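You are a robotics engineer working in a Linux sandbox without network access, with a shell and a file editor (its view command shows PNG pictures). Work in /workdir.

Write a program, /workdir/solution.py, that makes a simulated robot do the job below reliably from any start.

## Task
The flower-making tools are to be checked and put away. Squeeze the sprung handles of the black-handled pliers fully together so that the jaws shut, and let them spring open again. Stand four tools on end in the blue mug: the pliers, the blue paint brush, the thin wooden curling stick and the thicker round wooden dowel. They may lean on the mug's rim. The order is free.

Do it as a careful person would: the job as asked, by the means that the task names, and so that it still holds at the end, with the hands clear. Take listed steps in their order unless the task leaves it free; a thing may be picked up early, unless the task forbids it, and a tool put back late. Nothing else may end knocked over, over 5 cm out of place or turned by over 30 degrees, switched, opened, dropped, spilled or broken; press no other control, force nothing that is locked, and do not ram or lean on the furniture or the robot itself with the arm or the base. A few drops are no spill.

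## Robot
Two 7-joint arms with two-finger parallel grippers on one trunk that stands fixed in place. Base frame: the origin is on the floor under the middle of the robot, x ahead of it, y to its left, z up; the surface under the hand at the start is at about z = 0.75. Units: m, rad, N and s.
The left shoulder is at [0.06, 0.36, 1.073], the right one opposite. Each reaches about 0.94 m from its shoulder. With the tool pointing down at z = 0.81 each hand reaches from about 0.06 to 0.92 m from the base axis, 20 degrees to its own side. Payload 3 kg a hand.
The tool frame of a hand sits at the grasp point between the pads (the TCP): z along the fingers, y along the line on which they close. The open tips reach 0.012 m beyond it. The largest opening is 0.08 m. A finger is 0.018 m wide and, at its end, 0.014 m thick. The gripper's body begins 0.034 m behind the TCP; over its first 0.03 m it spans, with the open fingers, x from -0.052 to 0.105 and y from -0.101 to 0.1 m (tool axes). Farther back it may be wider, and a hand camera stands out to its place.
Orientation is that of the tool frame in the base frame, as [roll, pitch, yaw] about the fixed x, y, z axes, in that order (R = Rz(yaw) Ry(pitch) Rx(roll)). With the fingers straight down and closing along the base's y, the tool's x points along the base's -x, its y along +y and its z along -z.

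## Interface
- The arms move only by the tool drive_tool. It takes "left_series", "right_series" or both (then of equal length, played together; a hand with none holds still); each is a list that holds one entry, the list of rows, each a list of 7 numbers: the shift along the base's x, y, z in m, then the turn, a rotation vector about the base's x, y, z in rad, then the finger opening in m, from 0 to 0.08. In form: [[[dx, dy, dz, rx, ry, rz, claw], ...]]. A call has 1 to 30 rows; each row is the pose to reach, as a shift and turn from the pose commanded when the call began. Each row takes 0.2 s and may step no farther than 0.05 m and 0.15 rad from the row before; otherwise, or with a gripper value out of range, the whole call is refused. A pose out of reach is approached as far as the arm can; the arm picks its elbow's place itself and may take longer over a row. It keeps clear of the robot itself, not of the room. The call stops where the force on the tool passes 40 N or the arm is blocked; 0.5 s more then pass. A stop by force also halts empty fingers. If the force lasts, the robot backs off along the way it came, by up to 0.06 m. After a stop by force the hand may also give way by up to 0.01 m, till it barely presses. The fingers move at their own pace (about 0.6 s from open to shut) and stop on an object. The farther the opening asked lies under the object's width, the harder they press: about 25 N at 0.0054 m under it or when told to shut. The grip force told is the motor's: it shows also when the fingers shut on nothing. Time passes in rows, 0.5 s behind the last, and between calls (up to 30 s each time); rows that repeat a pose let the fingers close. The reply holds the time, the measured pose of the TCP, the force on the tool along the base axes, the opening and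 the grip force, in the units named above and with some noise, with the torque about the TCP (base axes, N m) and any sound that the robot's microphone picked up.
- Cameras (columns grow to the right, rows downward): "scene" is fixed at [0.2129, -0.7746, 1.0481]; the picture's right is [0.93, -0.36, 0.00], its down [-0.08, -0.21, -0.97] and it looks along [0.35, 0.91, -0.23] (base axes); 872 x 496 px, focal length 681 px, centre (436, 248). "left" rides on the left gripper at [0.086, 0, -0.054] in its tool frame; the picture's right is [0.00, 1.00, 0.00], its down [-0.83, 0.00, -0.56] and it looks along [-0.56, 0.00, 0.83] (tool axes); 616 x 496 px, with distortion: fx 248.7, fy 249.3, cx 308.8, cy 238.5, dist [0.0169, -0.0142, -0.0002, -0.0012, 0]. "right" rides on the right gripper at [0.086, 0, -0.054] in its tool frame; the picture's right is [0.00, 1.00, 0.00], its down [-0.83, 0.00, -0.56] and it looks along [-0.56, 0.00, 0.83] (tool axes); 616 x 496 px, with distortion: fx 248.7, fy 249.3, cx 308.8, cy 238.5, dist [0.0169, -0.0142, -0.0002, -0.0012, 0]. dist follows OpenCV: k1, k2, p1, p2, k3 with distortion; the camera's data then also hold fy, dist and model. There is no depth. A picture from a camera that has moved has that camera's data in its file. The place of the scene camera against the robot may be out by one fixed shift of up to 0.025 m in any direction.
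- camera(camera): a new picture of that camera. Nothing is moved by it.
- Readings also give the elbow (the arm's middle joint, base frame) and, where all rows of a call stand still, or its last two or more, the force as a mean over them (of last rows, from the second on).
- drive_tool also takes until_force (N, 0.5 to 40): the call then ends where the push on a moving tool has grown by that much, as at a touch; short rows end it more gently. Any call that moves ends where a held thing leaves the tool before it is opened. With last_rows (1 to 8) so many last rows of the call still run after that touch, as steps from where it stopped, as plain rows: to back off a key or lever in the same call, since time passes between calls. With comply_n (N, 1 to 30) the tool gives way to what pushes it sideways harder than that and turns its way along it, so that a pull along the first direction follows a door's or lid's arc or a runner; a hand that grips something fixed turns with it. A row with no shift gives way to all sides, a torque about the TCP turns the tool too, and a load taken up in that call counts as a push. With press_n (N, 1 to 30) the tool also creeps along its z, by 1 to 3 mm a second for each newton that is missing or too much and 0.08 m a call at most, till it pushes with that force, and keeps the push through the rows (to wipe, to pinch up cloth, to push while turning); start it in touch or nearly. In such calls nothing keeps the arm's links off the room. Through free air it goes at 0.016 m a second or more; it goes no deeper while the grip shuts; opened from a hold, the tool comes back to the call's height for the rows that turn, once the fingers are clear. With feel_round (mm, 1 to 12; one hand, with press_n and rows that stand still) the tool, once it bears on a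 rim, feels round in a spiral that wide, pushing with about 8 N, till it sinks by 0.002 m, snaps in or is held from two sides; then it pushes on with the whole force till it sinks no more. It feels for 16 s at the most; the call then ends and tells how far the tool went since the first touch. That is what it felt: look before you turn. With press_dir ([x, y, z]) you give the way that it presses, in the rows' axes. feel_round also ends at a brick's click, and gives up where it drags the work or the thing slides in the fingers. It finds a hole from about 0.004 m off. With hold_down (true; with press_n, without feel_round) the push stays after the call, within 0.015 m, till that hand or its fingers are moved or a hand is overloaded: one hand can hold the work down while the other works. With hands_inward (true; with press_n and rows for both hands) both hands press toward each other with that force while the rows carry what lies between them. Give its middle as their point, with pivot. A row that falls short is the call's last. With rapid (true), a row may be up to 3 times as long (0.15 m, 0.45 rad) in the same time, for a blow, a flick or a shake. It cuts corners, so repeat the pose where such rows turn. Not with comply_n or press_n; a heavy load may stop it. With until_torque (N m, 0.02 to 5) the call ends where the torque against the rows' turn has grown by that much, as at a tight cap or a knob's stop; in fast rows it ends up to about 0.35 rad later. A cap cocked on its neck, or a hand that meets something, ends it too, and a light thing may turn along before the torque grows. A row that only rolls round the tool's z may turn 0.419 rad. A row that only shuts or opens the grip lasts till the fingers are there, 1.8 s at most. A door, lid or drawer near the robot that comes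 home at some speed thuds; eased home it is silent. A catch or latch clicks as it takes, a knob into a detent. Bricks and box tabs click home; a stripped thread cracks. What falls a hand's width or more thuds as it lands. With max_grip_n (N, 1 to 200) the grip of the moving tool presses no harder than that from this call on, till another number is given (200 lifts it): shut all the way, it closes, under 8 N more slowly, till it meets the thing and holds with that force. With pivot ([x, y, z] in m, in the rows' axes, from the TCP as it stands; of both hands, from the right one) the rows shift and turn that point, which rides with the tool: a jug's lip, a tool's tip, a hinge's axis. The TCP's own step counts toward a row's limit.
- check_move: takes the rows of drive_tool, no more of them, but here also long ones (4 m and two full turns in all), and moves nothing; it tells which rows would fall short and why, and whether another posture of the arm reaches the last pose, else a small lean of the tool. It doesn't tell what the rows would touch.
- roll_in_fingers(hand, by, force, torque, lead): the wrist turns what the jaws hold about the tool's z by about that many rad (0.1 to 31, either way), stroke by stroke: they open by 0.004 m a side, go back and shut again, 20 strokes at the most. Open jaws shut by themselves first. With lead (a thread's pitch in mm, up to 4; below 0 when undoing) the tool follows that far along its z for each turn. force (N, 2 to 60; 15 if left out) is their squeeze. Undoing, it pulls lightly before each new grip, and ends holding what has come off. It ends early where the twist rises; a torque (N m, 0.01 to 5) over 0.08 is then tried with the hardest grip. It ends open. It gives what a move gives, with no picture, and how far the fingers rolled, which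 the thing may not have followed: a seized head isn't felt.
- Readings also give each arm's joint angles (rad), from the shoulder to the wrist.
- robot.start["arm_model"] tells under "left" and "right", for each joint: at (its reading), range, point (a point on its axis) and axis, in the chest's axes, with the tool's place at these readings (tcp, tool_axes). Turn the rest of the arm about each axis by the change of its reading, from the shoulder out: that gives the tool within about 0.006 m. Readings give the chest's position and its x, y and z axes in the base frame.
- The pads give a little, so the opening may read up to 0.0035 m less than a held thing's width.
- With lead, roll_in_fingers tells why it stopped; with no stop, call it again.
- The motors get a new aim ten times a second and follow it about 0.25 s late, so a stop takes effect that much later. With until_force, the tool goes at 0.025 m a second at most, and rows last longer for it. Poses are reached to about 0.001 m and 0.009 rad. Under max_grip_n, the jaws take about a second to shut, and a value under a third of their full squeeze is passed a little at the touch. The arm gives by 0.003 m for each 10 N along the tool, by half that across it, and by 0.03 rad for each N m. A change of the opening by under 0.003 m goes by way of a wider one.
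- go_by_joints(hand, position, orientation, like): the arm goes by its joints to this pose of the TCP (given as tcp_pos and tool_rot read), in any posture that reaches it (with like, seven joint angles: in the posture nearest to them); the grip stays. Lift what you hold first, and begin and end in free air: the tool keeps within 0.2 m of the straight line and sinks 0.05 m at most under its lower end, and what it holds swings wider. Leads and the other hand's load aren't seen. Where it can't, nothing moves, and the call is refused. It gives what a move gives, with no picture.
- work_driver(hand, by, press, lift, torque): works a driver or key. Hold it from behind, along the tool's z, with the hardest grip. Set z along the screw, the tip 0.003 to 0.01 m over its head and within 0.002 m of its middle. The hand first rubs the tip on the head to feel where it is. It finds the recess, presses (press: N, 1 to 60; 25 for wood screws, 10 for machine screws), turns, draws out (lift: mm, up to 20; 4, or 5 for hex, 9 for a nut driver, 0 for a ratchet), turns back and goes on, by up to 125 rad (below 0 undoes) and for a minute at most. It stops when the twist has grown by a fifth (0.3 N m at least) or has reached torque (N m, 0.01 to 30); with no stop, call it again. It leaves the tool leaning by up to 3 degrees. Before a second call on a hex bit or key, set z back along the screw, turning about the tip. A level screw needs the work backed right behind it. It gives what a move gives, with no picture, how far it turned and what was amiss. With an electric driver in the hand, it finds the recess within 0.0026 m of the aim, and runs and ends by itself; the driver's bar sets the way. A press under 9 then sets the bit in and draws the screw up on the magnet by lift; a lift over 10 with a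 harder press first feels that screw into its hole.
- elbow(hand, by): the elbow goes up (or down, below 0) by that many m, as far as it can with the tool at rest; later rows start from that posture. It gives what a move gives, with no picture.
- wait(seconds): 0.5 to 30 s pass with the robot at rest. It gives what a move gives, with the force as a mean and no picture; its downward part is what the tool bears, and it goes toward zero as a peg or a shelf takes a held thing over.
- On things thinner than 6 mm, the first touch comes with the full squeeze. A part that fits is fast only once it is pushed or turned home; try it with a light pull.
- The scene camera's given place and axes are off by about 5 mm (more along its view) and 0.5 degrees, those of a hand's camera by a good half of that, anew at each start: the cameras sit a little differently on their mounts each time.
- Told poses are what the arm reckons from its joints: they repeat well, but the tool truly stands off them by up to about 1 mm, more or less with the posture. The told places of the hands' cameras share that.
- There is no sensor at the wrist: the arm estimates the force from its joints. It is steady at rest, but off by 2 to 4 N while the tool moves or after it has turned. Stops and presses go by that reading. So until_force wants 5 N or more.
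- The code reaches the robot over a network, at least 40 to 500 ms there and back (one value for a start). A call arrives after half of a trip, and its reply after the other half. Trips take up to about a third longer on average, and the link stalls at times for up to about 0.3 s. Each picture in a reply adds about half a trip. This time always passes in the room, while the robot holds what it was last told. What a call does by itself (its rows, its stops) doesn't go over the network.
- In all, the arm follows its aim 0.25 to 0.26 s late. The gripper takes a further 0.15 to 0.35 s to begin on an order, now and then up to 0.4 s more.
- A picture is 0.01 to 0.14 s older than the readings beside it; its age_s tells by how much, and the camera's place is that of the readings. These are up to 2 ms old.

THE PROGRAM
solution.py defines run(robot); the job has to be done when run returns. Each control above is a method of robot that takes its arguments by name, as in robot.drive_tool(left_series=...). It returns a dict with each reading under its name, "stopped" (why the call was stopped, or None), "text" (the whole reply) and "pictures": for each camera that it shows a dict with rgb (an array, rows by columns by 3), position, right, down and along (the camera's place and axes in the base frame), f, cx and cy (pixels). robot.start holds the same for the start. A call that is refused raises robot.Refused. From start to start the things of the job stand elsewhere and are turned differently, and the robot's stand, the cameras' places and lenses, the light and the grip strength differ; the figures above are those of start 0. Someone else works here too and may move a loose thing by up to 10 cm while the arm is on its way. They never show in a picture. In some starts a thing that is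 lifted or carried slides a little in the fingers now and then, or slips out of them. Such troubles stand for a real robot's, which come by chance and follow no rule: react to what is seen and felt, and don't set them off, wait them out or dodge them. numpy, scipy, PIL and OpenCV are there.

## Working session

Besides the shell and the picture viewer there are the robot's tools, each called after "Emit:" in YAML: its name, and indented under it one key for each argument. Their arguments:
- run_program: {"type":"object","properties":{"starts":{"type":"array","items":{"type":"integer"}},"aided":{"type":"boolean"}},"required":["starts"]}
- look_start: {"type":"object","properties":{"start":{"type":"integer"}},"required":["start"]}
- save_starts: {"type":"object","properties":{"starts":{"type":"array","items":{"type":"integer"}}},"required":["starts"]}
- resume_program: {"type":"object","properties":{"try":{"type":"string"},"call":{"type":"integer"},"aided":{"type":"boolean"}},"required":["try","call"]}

Start 0 reads:
time_s: 0.0
left_tcp_pos: [0.4794, 0.3342, 0.9697]
left_tool_rot: [3.141, 0.0, -3.141]
left_force: [0.0, 0.0, 0.0]
left_torque: [0.0, 0.0, 0.0]
left_finger_gap: 0.08
left_grip_force: 0.0
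left_joint angles: [-0.014, -0.23, 0.077, 2.615, 0.026, 0.757, 0.042]
left_elbow: [0.0679, 0.354, 1.3989]
right_tcp_pos: [0.6545, -0.1942, 0.9933]
right_tool_rot: [3.141, 0.0, 3.14]
right_force: [0.0, 0.0, 0.0]
right_torque: [0.0, 0.0, 0.0]
right_finger_gap: 0.08
right_grip_force: 0.0
right_joint angles: [0.199, 0.284, 0.079, 1.899, -0.026, 0.96, 0.29]
right_elbow: [0.2229, -0.3211, 1.353]
chest position: [-0.0, 0.0, 1.0731]
chest axes: [[1.0, -0.0004, 0.0], [0.0004, 1.0, 0.0], [0.0, 0.0, 1.0]]
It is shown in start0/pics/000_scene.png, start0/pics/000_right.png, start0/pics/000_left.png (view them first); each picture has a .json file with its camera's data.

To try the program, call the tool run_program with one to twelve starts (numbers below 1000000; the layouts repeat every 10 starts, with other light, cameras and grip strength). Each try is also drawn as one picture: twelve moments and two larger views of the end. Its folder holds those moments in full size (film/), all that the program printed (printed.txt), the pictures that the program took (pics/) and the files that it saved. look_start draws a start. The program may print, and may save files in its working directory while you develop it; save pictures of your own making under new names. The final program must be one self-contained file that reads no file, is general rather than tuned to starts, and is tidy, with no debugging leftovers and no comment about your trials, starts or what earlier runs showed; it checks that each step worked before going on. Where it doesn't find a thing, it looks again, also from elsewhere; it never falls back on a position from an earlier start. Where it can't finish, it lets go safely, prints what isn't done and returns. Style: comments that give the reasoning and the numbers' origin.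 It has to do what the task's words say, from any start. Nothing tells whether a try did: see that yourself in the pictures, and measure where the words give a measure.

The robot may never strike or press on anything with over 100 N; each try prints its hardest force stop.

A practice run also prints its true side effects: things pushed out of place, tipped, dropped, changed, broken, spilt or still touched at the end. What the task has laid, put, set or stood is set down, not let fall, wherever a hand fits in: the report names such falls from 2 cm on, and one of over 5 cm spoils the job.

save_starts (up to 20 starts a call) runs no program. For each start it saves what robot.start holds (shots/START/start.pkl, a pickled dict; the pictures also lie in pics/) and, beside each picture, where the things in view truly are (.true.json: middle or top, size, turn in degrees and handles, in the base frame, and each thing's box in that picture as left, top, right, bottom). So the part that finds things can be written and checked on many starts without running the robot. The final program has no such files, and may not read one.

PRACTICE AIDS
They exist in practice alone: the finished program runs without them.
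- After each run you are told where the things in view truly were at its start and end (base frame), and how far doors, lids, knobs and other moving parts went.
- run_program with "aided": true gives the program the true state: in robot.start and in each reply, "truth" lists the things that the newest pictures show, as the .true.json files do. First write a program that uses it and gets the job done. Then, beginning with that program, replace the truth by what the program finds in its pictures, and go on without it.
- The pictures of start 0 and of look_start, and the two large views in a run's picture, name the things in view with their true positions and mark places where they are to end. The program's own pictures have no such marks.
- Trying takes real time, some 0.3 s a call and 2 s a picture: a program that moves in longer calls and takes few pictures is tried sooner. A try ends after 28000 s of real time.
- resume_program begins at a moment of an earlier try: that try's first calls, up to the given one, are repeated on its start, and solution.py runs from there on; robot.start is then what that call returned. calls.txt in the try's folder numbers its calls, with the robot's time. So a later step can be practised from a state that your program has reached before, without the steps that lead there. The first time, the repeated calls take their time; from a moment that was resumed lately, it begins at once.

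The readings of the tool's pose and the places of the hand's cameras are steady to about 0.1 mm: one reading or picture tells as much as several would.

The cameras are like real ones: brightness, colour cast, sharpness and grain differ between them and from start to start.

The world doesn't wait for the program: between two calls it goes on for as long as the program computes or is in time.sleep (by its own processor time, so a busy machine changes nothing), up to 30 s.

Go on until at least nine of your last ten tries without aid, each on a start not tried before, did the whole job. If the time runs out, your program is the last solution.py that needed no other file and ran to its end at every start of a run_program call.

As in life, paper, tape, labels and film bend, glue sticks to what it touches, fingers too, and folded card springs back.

```bash
cd /workdir; ls -laR . | head -50; cat start0/pics/*.json; nproc; python3 -c "import cv2, scipy, numpy; print(cv2.__version__, scipy.__version__, numpy.__version__)"; pip list 2>/dev/null
```

```text
.:
total 16
drwxr-xr-x  4 agent agent 4096 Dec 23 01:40 .
drwxr-xr-x 22 root  root  4096 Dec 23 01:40 ..
drwxr-xr-x  2 agent agent 4096 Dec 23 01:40 pics
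drwxr-xr-x  3 agent agent 4096 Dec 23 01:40 start0

./pics:
total 8
drwxr-xr-x 2 agent agent 4096 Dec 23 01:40 .
drwxr-xr-x 4 agent agent 4096 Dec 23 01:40 ..

./start0:
total 12
drwxr-xr-x 3 agent agent 4096 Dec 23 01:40 .
drwxr-xr-x 4 agent agent 4096 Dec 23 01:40 ..
drwxr-xr-x 2 agent agent 4096 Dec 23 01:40 pics

./start0/pics:
total 1496
drwxr-xr-x 2 agent agent   4096 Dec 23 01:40 .
drwxr-xr-x 3 agent agent   4096 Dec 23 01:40 ..
-rw-r--r-- 1 agent agent    275 Jan  1  1970 000_left.json
-rw-r--r-- 1 agent agent 418769 Jan  1  1970 000_left.png
-rw-r--r-- 1 agent agent    273 Jan  1  1970 000_right.json
-rw-r--r-- 1 agent agent 425962 Jan  1  1970 000_right.png
-rw-r--r-- 1 agent agent    198 Jan  1  1970 000_scene.json
-rw-r--r-- 1 agent agent 662527 Jan  1  1970 000_scene.png
{"position": [0.3936, 0.3353, 1.0239], "right": [0.0003, 1.0, 0.0011], "down": [0.8267, -0.0009, 0.5626], "along": [0.5626, 0.0008, -0.8267], "f": 248.7, "cx": 308.8, "cy": 238.5, "fy": 249.3, "dist": [0.0169, -0.0142, -0.0002, -0.0012, 0], "model": "radial", "age_s": 0.046}{"position": [0.5679, -0.1937, 1.0468], "right": [0.0005, 1.0, 0.0011], "down": [0.827, -0.001, 0.5622], "along": [0.5622, 0.0006, -0.827], "f": 248.7, "cx": 308.8, "cy": 238.5, "fy": 249.3, "dist": [0.0169, -0.0142, -0.0002, -0.0012, 0], "model": "radial", "age_s": 0.042}{"position": [0.2129, -0.7746, 1.0481], "right": [0.933, -0.3599, 0.0], "down": [-0.0816, -0.2116, -0.9739], "along": [0.3505, 0.9087, -0.2268], "f": 681.4, "cx": 436.0, "cy": 248.0, "age_s": 0.105}2
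4.12.0 1.16.1 2.3.5
```

View /workdir/start0/pics/000_scene.png

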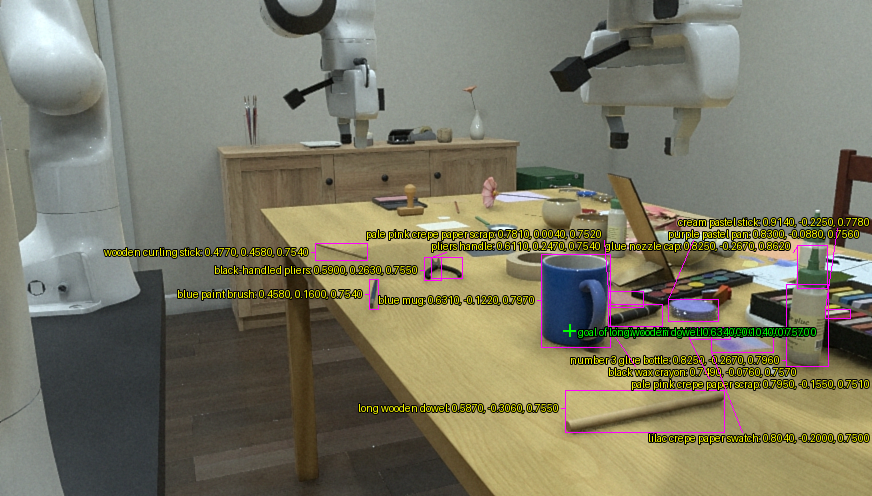

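View /workdir/start0/pics/000_right.png

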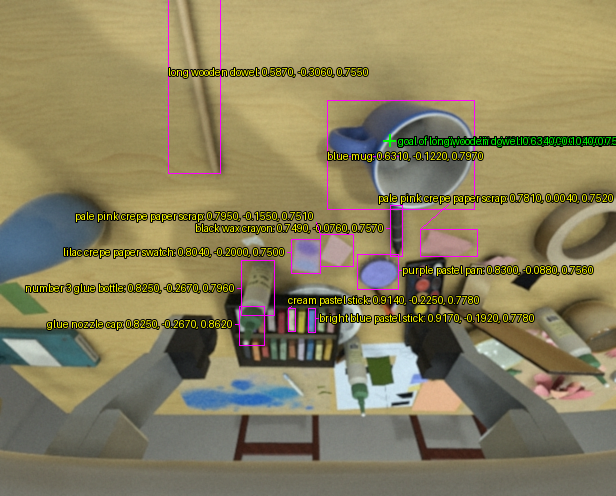

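View /workdir/start0/pics/000_left.png

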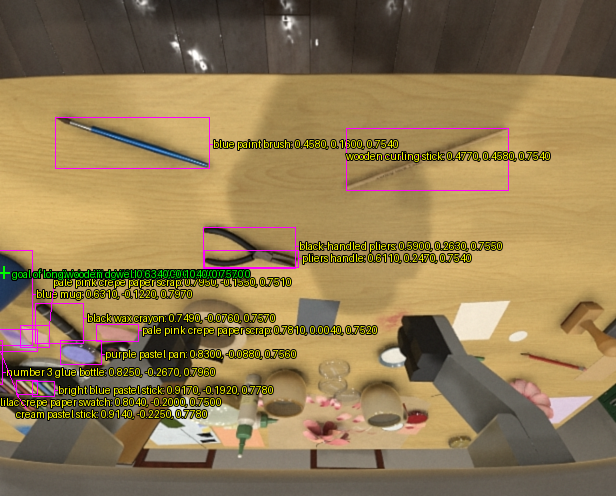

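Emit:
save_starts:
  starts: [0,1,2,3,4,5,6,7,8,9,10,11,12,13,14,15,16,17,18,19]

```text
shots/0: start.pkl, pics/000_scene.true.json, pics/000_right.true.json, pics/000_left.true.json
shots/1: start.pkl, pics/000_scene.true.json, pics/000_right.true.json, pics/000_left.true.json
shots/2: start.pkl, pics/000_scene.true.json, pics/000_right.true.json, pics/000_left.true.json
shots/3: start.pkl, pics/000_scene.true.json, pics/000_right.true.json, pics/000_left.true.json
shots/4: start.pkl, pics/000_scene.true.json, pics/000_right.true.json, pics/000_left.true.json
shots/5: start.pkl, pics/000_scene.true.json, pics/000_right.true.json, pics/000_left.true.json
shots/6: start.pkl, pics/000_scene.true.json, pics/000_right.true.json, pics/000_left.true.json
shots/7: start.pkl, pics/000_scene.true.json, pics/000_right.true.json, pics/000_left.true.json
shots/8: start.pkl, pics/000_scene.true.json, pics/000_right.true.json, pics/000_left.true.json
shots/9: start.pkl, pics/000_scene.true.json, pics/000_right.true.json, pics/000_left.true.json
shots/10: start.pkl, pics/000_scene.true.json, pics/000_right.true.json, pics/000_left.true.json
shots/11: start.pkl, pics/000_scene.true.json, pics/000_right.true.json, pics/000_left.true.json
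shots/12: start.pkl, pics/000_scene.true.json, pics/000_right.true.json, pics/000_left.true.json
shots/13: start.pkl, pics/000_scene.true.json, pics/000_right.true.json, pics/000_left.true.json
shots/14: start.pkl, pics/000_scene.true.json, pics/000_right.true.json, pics/000_left.true.json
shots/15: start.pkl, pics/000_scene.true.json, pics/000_right.true.json, pics/000_left.true.json
shots/16: start.pkl, pics/000_scene.true.json, pics/000_right.true.json, pics/000_left.true.json
shots/17: start.pkl, pics/000_scene.true.json, pics/000_right.true.json, pics/000_left.true.json
shots/18: start.pkl, pics/000_scene.true.json, pics/000_right.true.json, pics/000_left.true.json
shots/19: start.pkl, pics/000_scene.true.json, pics/000_right.true.json, pics/000_left.true.json
```

```bash
cd /workdir; ls -R shots/0; for c in scene left right; do cat shots/0/pics/000_$c.true.json; echo; done; python3 -c "
import pickle
d=pickle.load(open('shots/0/start.pkl','rb'))
for k,v in d.items():
    if k=='pictures':
        for c,p in v.items(): print(c,{a:(b if a!='rgb' else b.shape) for a,b in p.items()})
    else: print(repr(k),v)
"
```

```text
shots/0:
pics
start.pkl

shots/0/pics:
000_left.json
000_left.png
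000_left.true.json
000_right.json
000_right.png
000_right.true.json
000_scene.json
000_scene.png
000_scene.true.json
{"time_s": 0.0, "things": [{"name": "pliers handle", "centre": [0.611, 0.247, 0.754], "moves": "turns", "axis": [0.0, 0.0, -1.0], "pivot": [0.604, 0.28, 0.755], "now": -0.0, "shut_open": [0.0, 14.0], "box": [431, 257, 462, 278]}, {"name": "black-handled pliers", "centre": [0.59, 0.263, 0.755], "size": [0.123, 0.039, 0.009], "yaw": 76.0, "tilt": 0, "foot_top_z": [0.75, 0.759], "box": [424, 257, 441, 280]}, {"name": "spare mug", "top": [0.634, -0.104, 0.757], "size": [0.051, 0.051], "yaw": -100.0}, {"name": "blue paint brush", "centre": [0.458, 0.16, 0.754], "size": [0.145, 0.008, 0.008], "yaw": -109.0, "tilt": 0, "foot_top_z": [0.75, 0.758], "box": [369, 279, 378, 309]}, {"name": "wooden curling stick", "centre": [0.477, 0.458, 0.754], "size": [0.165, 0.007, 0.007], "yaw": 111.0, "tilt": 0, "foot_top_z": [0.75, 0.757], "box": [315, 243, 367, 260]}, {"name": "long wooden dowel", "centre": [0.587, -0.306, 0.755], "size": [0.169, 0.01, 0.01], "yaw": -1.0, "tilt": 0, "foot_top_z": [0.75, 0.76], "box": [565, 390, 724, 432]}, {"name": "blue mug", "centre": [0.631, -0.122, 0.797], "size": [0.116, 0.078, 0.095], "yaw": -100.0, "tilt": 0, "foot_top_z": [0.75, 0.845], "handles": [[0.622, -0.175, 0.805]], "box": [541, 254, 610, 347]}, {"name": "glue nozzle cap", "centre": [0.825, -0.267, 0.862], "size": [0.027, 0.027, 0.039], "yaw": -105.0, "tilt": 0, "foot_top_z": [0.842, 0.881], "box": [797, 245, 827, 288]}, {"name": "number 3 glue bottle", "centre": [0.825, -0.267, 0.796], "size": [0.033, 0.033, 0.092], "yaw": -105.0, "tilt": 0, "foot_top_z": [0.75, 0.842], "box": [786, 284, 828, 366]}, {"name": "black wax crayon", "centre": [0.749, -0.076, 0.757], "size": [0.097,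 0.013, 0.013], "yaw": 13.0, "tilt": 0, "foot_top_z": [0.75, 0.763], "box": [608, 304, 662, 326]}, {"name": "pale pink crepe paper scrap", "centre": [0.795, -0.155, 0.751], "corners": [[0.807, -0.179, 0.75], [0.823, -0.148, 0.75], [0.788, -0.131, 0.75], [0.762, -0.164, 0.75]], "top_z": 0.751, "own_corners": [[0.823, -0.148, 0.75], [0.788, -0.131, 0.75], [0.762, -0.164, 0.75], [0.807, -0.179, 0.75]], "lies_open": 1.0, "box": [689, 327, 730, 339]}, {"name": "lilac crepe paper swatch", "centre": [0.804, -0.2, 0.75], "corners": [[0.829, -0.223, 0.75], [0.837, -0.181, 0.75], [0.776, -0.181, 0.75], [0.773, -0.214, 0.75]], "top_z": 0.751, "own_corners": [[0.837, -0.181, 0.75], [0.776, -0.181, 0.75], [0.773, -0.214, 0.75], [0.829, -0.223, 0.75]], "lies_open": 1.0, "box": [711, 335, 773, 352]}, {"name": "purple pastel pan", "centre": [0.83, -0.088, 0.756], "size": [0.062, 0.062, 0.012], "yaw": 180.0, "tilt": 0, "foot_top_z": [0.75, 0.762], "box": [668, 299, 718, 321]}, {"name": "pale pink crepe paper scrap", "centre": [0.781, 0.004, 0.752], "corners": [[0.793, -0.033, 0.751], [0.801, 0.027, 0.752], [0.779, 0.048, 0.754], [0.755, -0.026, 0.75]], "top_z": 0.755, "own_corners": [[0.801, 0.027, 0.752], [0.779, 0.048, 0.754], [0.755, -0.026, 0.75], [0.793, -0.033, 0.751]], "lies_open": 1.0, "box": [608, 291, 643, 307]}, {"name": "cream pastel stick", "centre": [0.914, -0.225, 0.778], "size": [0.055, 0.01, 0.01], "yaw": 178.0, "tilt": 0, "foot_top_z": [0.773, 0.783], "box": [825, 309, 850, 318]}, {"name": "bright blue pastel stick", "centre": [0.917, -0.192, 0.778], "size": [0.06, 0.01, 0.01], "yaw": 179.0, "tilt": 0, "foot_top_z": [0.773, 0.783]}]}
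{"time_s": 0.0, "things": [{"name": "pliers handle", "centre": [0.611, 0.247, 0.754], "moves": "turns", "axis": [0.0, 0.0, -1.0], "pivot": [0.604, 0.28, 0.755], "now": -0.0, "shut_open": [0.0, 14.0], "box": [204, 250, 298, 267]}, {"name": "black-handled pliers", "centre": [0.59, 0.263, 0.755], "size": [0.123, 0.039, 0.009], "yaw": 76.0, "tilt": 0, "foot_top_z": [0.75, 0.759], "box": [203, 227, 295, 268]}, {"name": "spare mug", "top": [0.634, -0.104, 0.757], "size": [0.051, 0.051], "yaw": -100.0}, {"name": "blue paint brush", "centre": [0.458, 0.16, 0.754], "size": [0.145, 0.008, 0.008], "yaw": -109.0, "tilt": 0, "foot_top_z": [0.75, 0.758], "box": [55, 117, 209, 168]}, {"name": "wooden curling stick", "centre": [0.477, 0.458, 0.754], "size": [0.165, 0.007, 0.007], "yaw": 111.0, "tilt": 0, "foot_top_z": [0.75, 0.757], "box": [346, 128, 508, 190]}, {"name": "long wooden dowel", "centre": [0.587, -0.306, 0.755], "size": [0.169, 0.01, 0.01], "yaw": -1.0, "tilt": 0, "foot_top_z": [0.75, 0.76]}, {"name": "blue mug", "centre": [0.631, -0.122, 0.797], "size": [0.116, 0.078, 0.095], "yaw": -100.0, "tilt": 0, "foot_top_z": [0.75, 0.845], "handles": [[0.622, -0.175, 0.805]], "box": [-36, 250, 32, 345]}, {"name": "glue nozzle cap", "centre": [0.825, -0.267, 0.862], "size": [0.027, 0.027, 0.039], "yaw": -105.0, "tilt": 0, "foot_top_z": [0.842, 0.881]}, {"name": "number 3 glue bottle", "centre": [0.825, -0.267, 0.796], "size": [0.033, 0.033, 0.092], "yaw": -105.0, "tilt": 0, "foot_top_z": [0.75, 0.842], "box": [-34, 340, 2, 384]}, {"name": "black wax crayon", "centre": [0.749, -0.076, 0.757], "size": [0.097, 0.013, 0.013], "yaw": 13.0, "tilt": 0, "foot_top_z": [0.75, 0.763], "box": [35, 303, 83, 343]}, {"name": "pale pink crepe paper scrap", "centre": [0.795, -0.155, 0.751], "corners":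 [[0.807, -0.179, 0.75], [0.823, -0.148, 0.75], [0.788, -0.131, 0.75], [0.762, -0.164, 0.75]], "top_z": 0.751, "own_corners": [[0.823, -0.148, 0.75], [0.788, -0.131, 0.75], [0.762, -0.164, 0.75], [0.807, -0.179, 0.75]], "lies_open": 1.0, "box": [20, 325, 49, 347]}, {"name": "lilac crepe paper swatch", "centre": [0.804, -0.2, 0.75], "corners": [[0.829, -0.223, 0.75], [0.837, -0.181, 0.75], [0.776, -0.181, 0.75], [0.773, -0.214, 0.75]], "top_z": 0.751, "own_corners": [[0.837, -0.181, 0.75], [0.776, -0.181, 0.75], [0.773, -0.214, 0.75], [0.829, -0.223, 0.75]], "lies_open": 1.0, "box": [-1, 329, 37, 351]}, {"name": "purple pastel pan", "centre": [0.83, -0.088, 0.756], "size": [0.062, 0.062, 0.012], "yaw": 180.0, "tilt": 0, "foot_top_z": [0.75, 0.762], "box": [60, 340, 101, 364]}, {"name": "pale pink crepe paper scrap", "centre": [0.781, 0.004, 0.752], "corners": [[0.793, -0.033, 0.751], [0.801, 0.027, 0.752], [0.779, 0.048, 0.754], [0.755, -0.026, 0.75]], "top_z": 0.755, "own_corners": [[0.801, 0.027, 0.752], [0.779, 0.048, 0.754], [0.755, -0.026, 0.75], [0.793, -0.033, 0.751]], "lies_open": 1.0, "box": [96, 324, 138, 341]}, {"name": "cream pastel stick", "centre": [0.914, -0.225, 0.778], "size": [0.055, 0.01, 0.01], "yaw": 178.0, "tilt": 0, "foot_top_z": [0.773, 0.783], "box": [16, 380, 37, 394]}, {"name": "bright blue pastel stick", "centre": [0.917, -0.192, 0.778], "size": [0.06, 0.01, 0.01], "yaw": 179.0, "tilt": 0, "foot_top_z": [0.773, 0.783], "box": [32, 381, 54, 396]}]}
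{"time_s": 0.0, "things": [{"name": "pliers handle", "centre": [0.611, 0.247, 0.754], "moves": "turns", "axis": [0.0, 0.0, -1.0], "pivot": [0.604, 0.28, 0.755], "now": -0.0, "shut_open": [0.0, 14.0]}, {"name": "black-handled pliers", "centre": [0.59, 0.263, 0.755], "size": [0.123, 0.039, 0.009], "yaw": 76.0, "tilt": 0, "foot_top_z": [0.75, 0.759]}, {"name": "spare mug", "top": [0.634, -0.104, 0.757], "size": [0.051, 0.051], "yaw": -100.0}, {"name": "blue paint brush", "centre": [0.458, 0.16, 0.754], "size": [0.145, 0.008, 0.008], "yaw": -109.0, "tilt": 0, "foot_top_z": [0.75, 0.758]}, {"name": "wooden curling stick", "centre": [0.477, 0.458, 0.754], "size": [0.165, 0.007, 0.007], "yaw": 111.0, "tilt": 0, "foot_top_z": [0.75, 0.757]}, {"name": "long wooden dowel", "centre": [0.587, -0.306, 0.755], "size": [0.169, 0.01, 0.01], "yaw": -1.0, "tilt": 0, "foot_top_z": [0.75, 0.76], "box": [168, -33, 220, 173]}, {"name": "blue mug", "centre": [0.631, -0.122, 0.797], "size": [0.116, 0.078, 0.095], "yaw": -100.0, "tilt": 0, "foot_top_z": [0.75, 0.845], "handles": [[0.622, -0.175, 0.805]], "box": [327, 100, 474, 209]}, {"name": "glue nozzle cap", "centre": [0.825, -0.267, 0.862], "size": [0.027, 0.027, 0.039], "yaw": -105.0, "tilt": 0, "foot_top_z": [0.842, 0.881], "box": [239, 306, 264, 345]}, {"name": "number 3 glue bottle", "centre": [0.825, -0.267, 0.796], "size": [0.033, 0.033, 0.092], "yaw": -105.0, "tilt": 0, "foot_top_z": [0.75, 0.842], "box": [241, 260, 274, 315]}, {"name": "black wax crayon", "centre": [0.749, -0.076, 0.757], "size": [0.097, 0.013, 0.013], "yaw": 13.0, "tilt": 0, "foot_top_z": [0.75, 0.763], "box": [390, 205, 402, 256]}, {"name": "pale pink crepe paper scrap", "centre": [0.795, -0.155, 0.751], "corners": [[0.807, -0.179, 0.75], [0.823, -0.148, 0.75], [0.788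, -0.131, 0.75], [0.762, -0.164, 0.75]], "top_z": 0.751, "own_corners": [[0.823, -0.148, 0.75], [0.788, -0.131, 0.75], [0.762, -0.164, 0.75], [0.807, -0.179, 0.75]], "lies_open": 1.0, "box": [320, 234, 353, 266]}, {"name": "lilac crepe paper swatch", "centre": [0.804, -0.2, 0.75], "corners": [[0.829, -0.223, 0.75], [0.837, -0.181, 0.75], [0.776, -0.181, 0.75], [0.773, -0.214, 0.75]], "top_z": 0.751, "own_corners": [[0.837, -0.181, 0.75], [0.776, -0.181, 0.75], [0.773, -0.214, 0.75], [0.829, -0.223, 0.75]], "lies_open": 1.0, "box": [291, 239, 320, 273]}, {"name": "purple pastel pan", "centre": [0.83, -0.088, 0.756], "size": [0.062, 0.062, 0.012], "yaw": 180.0, "tilt": 0, "foot_top_z": [0.75, 0.762], "box": [357, 254, 398, 289]}, {"name": "pale pink crepe paper scrap", "centre": [0.781, 0.004, 0.752], "corners": [[0.793, -0.033, 0.751], [0.801, 0.027, 0.752], [0.779, 0.048, 0.754], [0.755, -0.026, 0.75]], "top_z": 0.755, "own_corners": [[0.801, 0.027, 0.752], [0.779, 0.048, 0.754], [0.755, -0.026, 0.75], [0.793, -0.033, 0.751]], "lies_open": 1.0, "box": [420, 229, 477, 256]}, {"name": "cream pastel stick", "centre": [0.914, -0.225, 0.778], "size": [0.055, 0.01, 0.01], "yaw": 178.0, "tilt": 0, "foot_top_z": [0.773, 0.783], "box": [288, 308, 295, 331]}, {"name": "bright blue pastel stick", "centre": [0.917, -0.192, 0.778], "size": [0.06, 0.01, 0.01], "yaw": 179.0, "tilt": 0, "foot_top_z": [0.773, 0.783], "box": [308, 308, 315, 332]}]}
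'stopped' None
'text' time_s: 0.0
left_tcp_pos: [0.4794, 0.3342, 0.9697]
left_tool_rot: [3.141, 0.0, -3.141]
left_force: [0.0, 0.0, 0.0]
left_torque: [0.0, 0.0, 0.0]
left_finger_gap: 0.08
left_grip_force: 0.0
left_joint angles: [-0.014, -0.23, 0.077, 2.615, 0.026, 0.757, 0.042]
left_elbow: [0.0679, 0.354, 1.3989]
right_tcp_pos: [0.6545, -0.1942, 0.9933]
right_tool_rot: [3.141, 0.0, 3.14]
right_force: [0.0, 0.0, 0.0]
right_torque: [0.0, 0.0, 0.0]
right_finger_gap: 0.08
right_grip_force: 0.0
right_joint angles: [0.199, 0.284, 0.079, 1.899, -0.026, 0.96, 0.29]
right_elbow: [0.2229, -0.3211, 1.353]
chest position: [-0.0, 0.0, 1.0731]
chest axes: [[1.0, -0.0004, 0.0], [0.0004, 1.0, 0.0], [0.0, 0.0, 1.0]]
'time_s' 0.0
'left_tcp_pos' [0.4794, 0.3342, 0.9697]
'left_tool_rot' [3.141, 0.0, -3.141]
'left_force' [0.0, 0.0, 0.0]
'left_torque' [0.0, 0.0, 0.0]
'left_finger_gap' 0.08
'left_grip_force' 0.0
'left_joint angles' [-0.014, -0.23, 0.077, 2.615, 0.026, 0.757, 0.042]
'left_elbow' [0.0679, 0.354, 1.3989]
'right_tcp_pos' [0.6545, -0.1942, 0.9933]
'right_tool_rot' [3.141, 0.0, 3.14]
'right_force' [0.0, 0.0, 0.0]
'right_torque' [0.0, 0.0, 0.0]
'right_finger_gap' 0.08
'right_grip_force' 0.0
'right_joint angles' [0.199, 0.284, 0.079, 1.899, -0.026, 0.96, 0.29]
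'right_elbow' [0.2229, -0.3211, 1.353]
'chest position' [-0.0, 0.0, 1.0731]
'chest axes' [[1.0, -0.0004, 0.0], [0.0004, 1.0, 0.0], [0.0, 0.0, 1.0]]
scene {'position': array([ 0.2129, -0.7746,  1.0481]), 'right': array([ 0.933 , -0.3599,  0.    ]), 'down': array([-0.0816, -0.2116, -0.9739]), 'along': array([ 0.3505,  0.9087, -0.2268]), 'f': 681.4, 'cx': 436.0, 'cy': 248.0, 'age_s': 0.105, 'rgb': (496, 872, 3)}
right {'position': array([ 0.5679, -0.1937,  1.0468]), 'right': array([5.0e-04, 1.0e+00, 1.1e-03]), 'down': array([ 0.827 , -0.001 ,  0.5622]), 'along': array([ 5.622e-01,  6.000e-04, -8.270e-01]), 'f': 248.7, 'cx': 308.8, 'cy': 238.5, 'fy': 249.3, 'dist': array([ 0.0169, -0.0142, -0.0002, -0.0012,  0.    ]), 'model': 'radial', 'age_s': 0.042, 'rgb': (496, 616, 3)}
left {'position': array([0.3936, 0.3353, 1.0239]), 'right': array([3.0e-04, 1.0e+00, 1.1e-03]), 'down': array([ 0.8267, -0.0009,  0.5626]), 'along': array([ 5.626e-01,  8.000e-04, -8.267e-01]), 'f': 248.7, 'cx': 308.8, 'cy': 238.5, 'fy': 249.3, 'dist': array([ 0.0169, -0.0142, -0.0002, -0.0012,  0.    ]), 'model': 'radial', 'age_s': 0.046, 'rgb': (496, 616, 3)}
'arm_model' {'left': {'at': [-0.01396, -0.22969, 0.07645, 2.61433, 0.02531, 0.75695, 0.04189], 'range': [[-2.86234, 2.86234], [-1.72788, 1.72788], [-2.86234, 2.86234], [0.10472, 3.03687], [-2.86234, 2.86234], [-0.57596, 3.12414], [-3.64774, 2.07694]], 'point': [[0.06, 0.36, 0.0], [0.06, 0.36, 0.0], [-0.012, 0.359, 0.3077], [0.0682, 0.3538, 0.3264], [0.3914, 0.3381, 0.1038], [0.3914, 0.3381, 0.1038], [0.4793, 0.3344, -0.0032]], 'axis': [[0.0, 0.0, -1.0], [-0.0139, 0.9999, 0.0], [0.2277, 0.0032, -0.9737], [0.0606, 0.998, 0.0174], [-0.6859, 0.0289, 0.7272], [0.0422, 0.9991, 0.0], [0.0003, 0.0, 1.0]], 'slides': [False, False, False, False, False, False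, False], 'tcp': [0.4793, 0.3344, -0.1032], 'tool_axes': [[-1.0, 0.0002, 0.0003], [0.0002, 1.0, 0.0], [-0.0003, 0.0, -1.0]]}, 'right': {'at': [0.19949, 0.28501, 0.07802, 1.89822, -0.02653, 0.95993, 0.29025], 'range': [[-2.86234, 2.86234], [-1.72788, 1.72788], [-2.86234, 2.86234], [0.10472, 3.03687], [-2.86234, 2.86234], [-0.57596, 3.12414], [-3.64774, 2.07694]], 'point': [[0.06, -0.36, 0.0], [0.06, -0.36, 0.0], [0.1471, -0.3424, 0.3033], [0.2232, -0.3204, 0.2801], [0.5705, -0.2192, 0.1272], [0.5705, -0.2192, 0.1272], [0.6548, -0.194, 0.0202]], 'axis': [[0.0, 0.0, 1.0], [-0.1982, 0.9802, 0.0], [0.2756, 0.0557, 0.9597], [-0.2709, 0.9623, 0.0219], [0.7847, 0.234, -0.574], [-0.2857, 0.9583, 0.0001], [-0.0006, 0.0, -1.0]], 'slides': [False, False, False, False, False, False, False], 'tcp': [0.6547, -0.194, -0.0798], 'tool_axes': [[-1.0, 0.0005, 0.0006], [0.0005, 1.0, 0.0], [-0.0006, 0.0, -1.0]]}}
```

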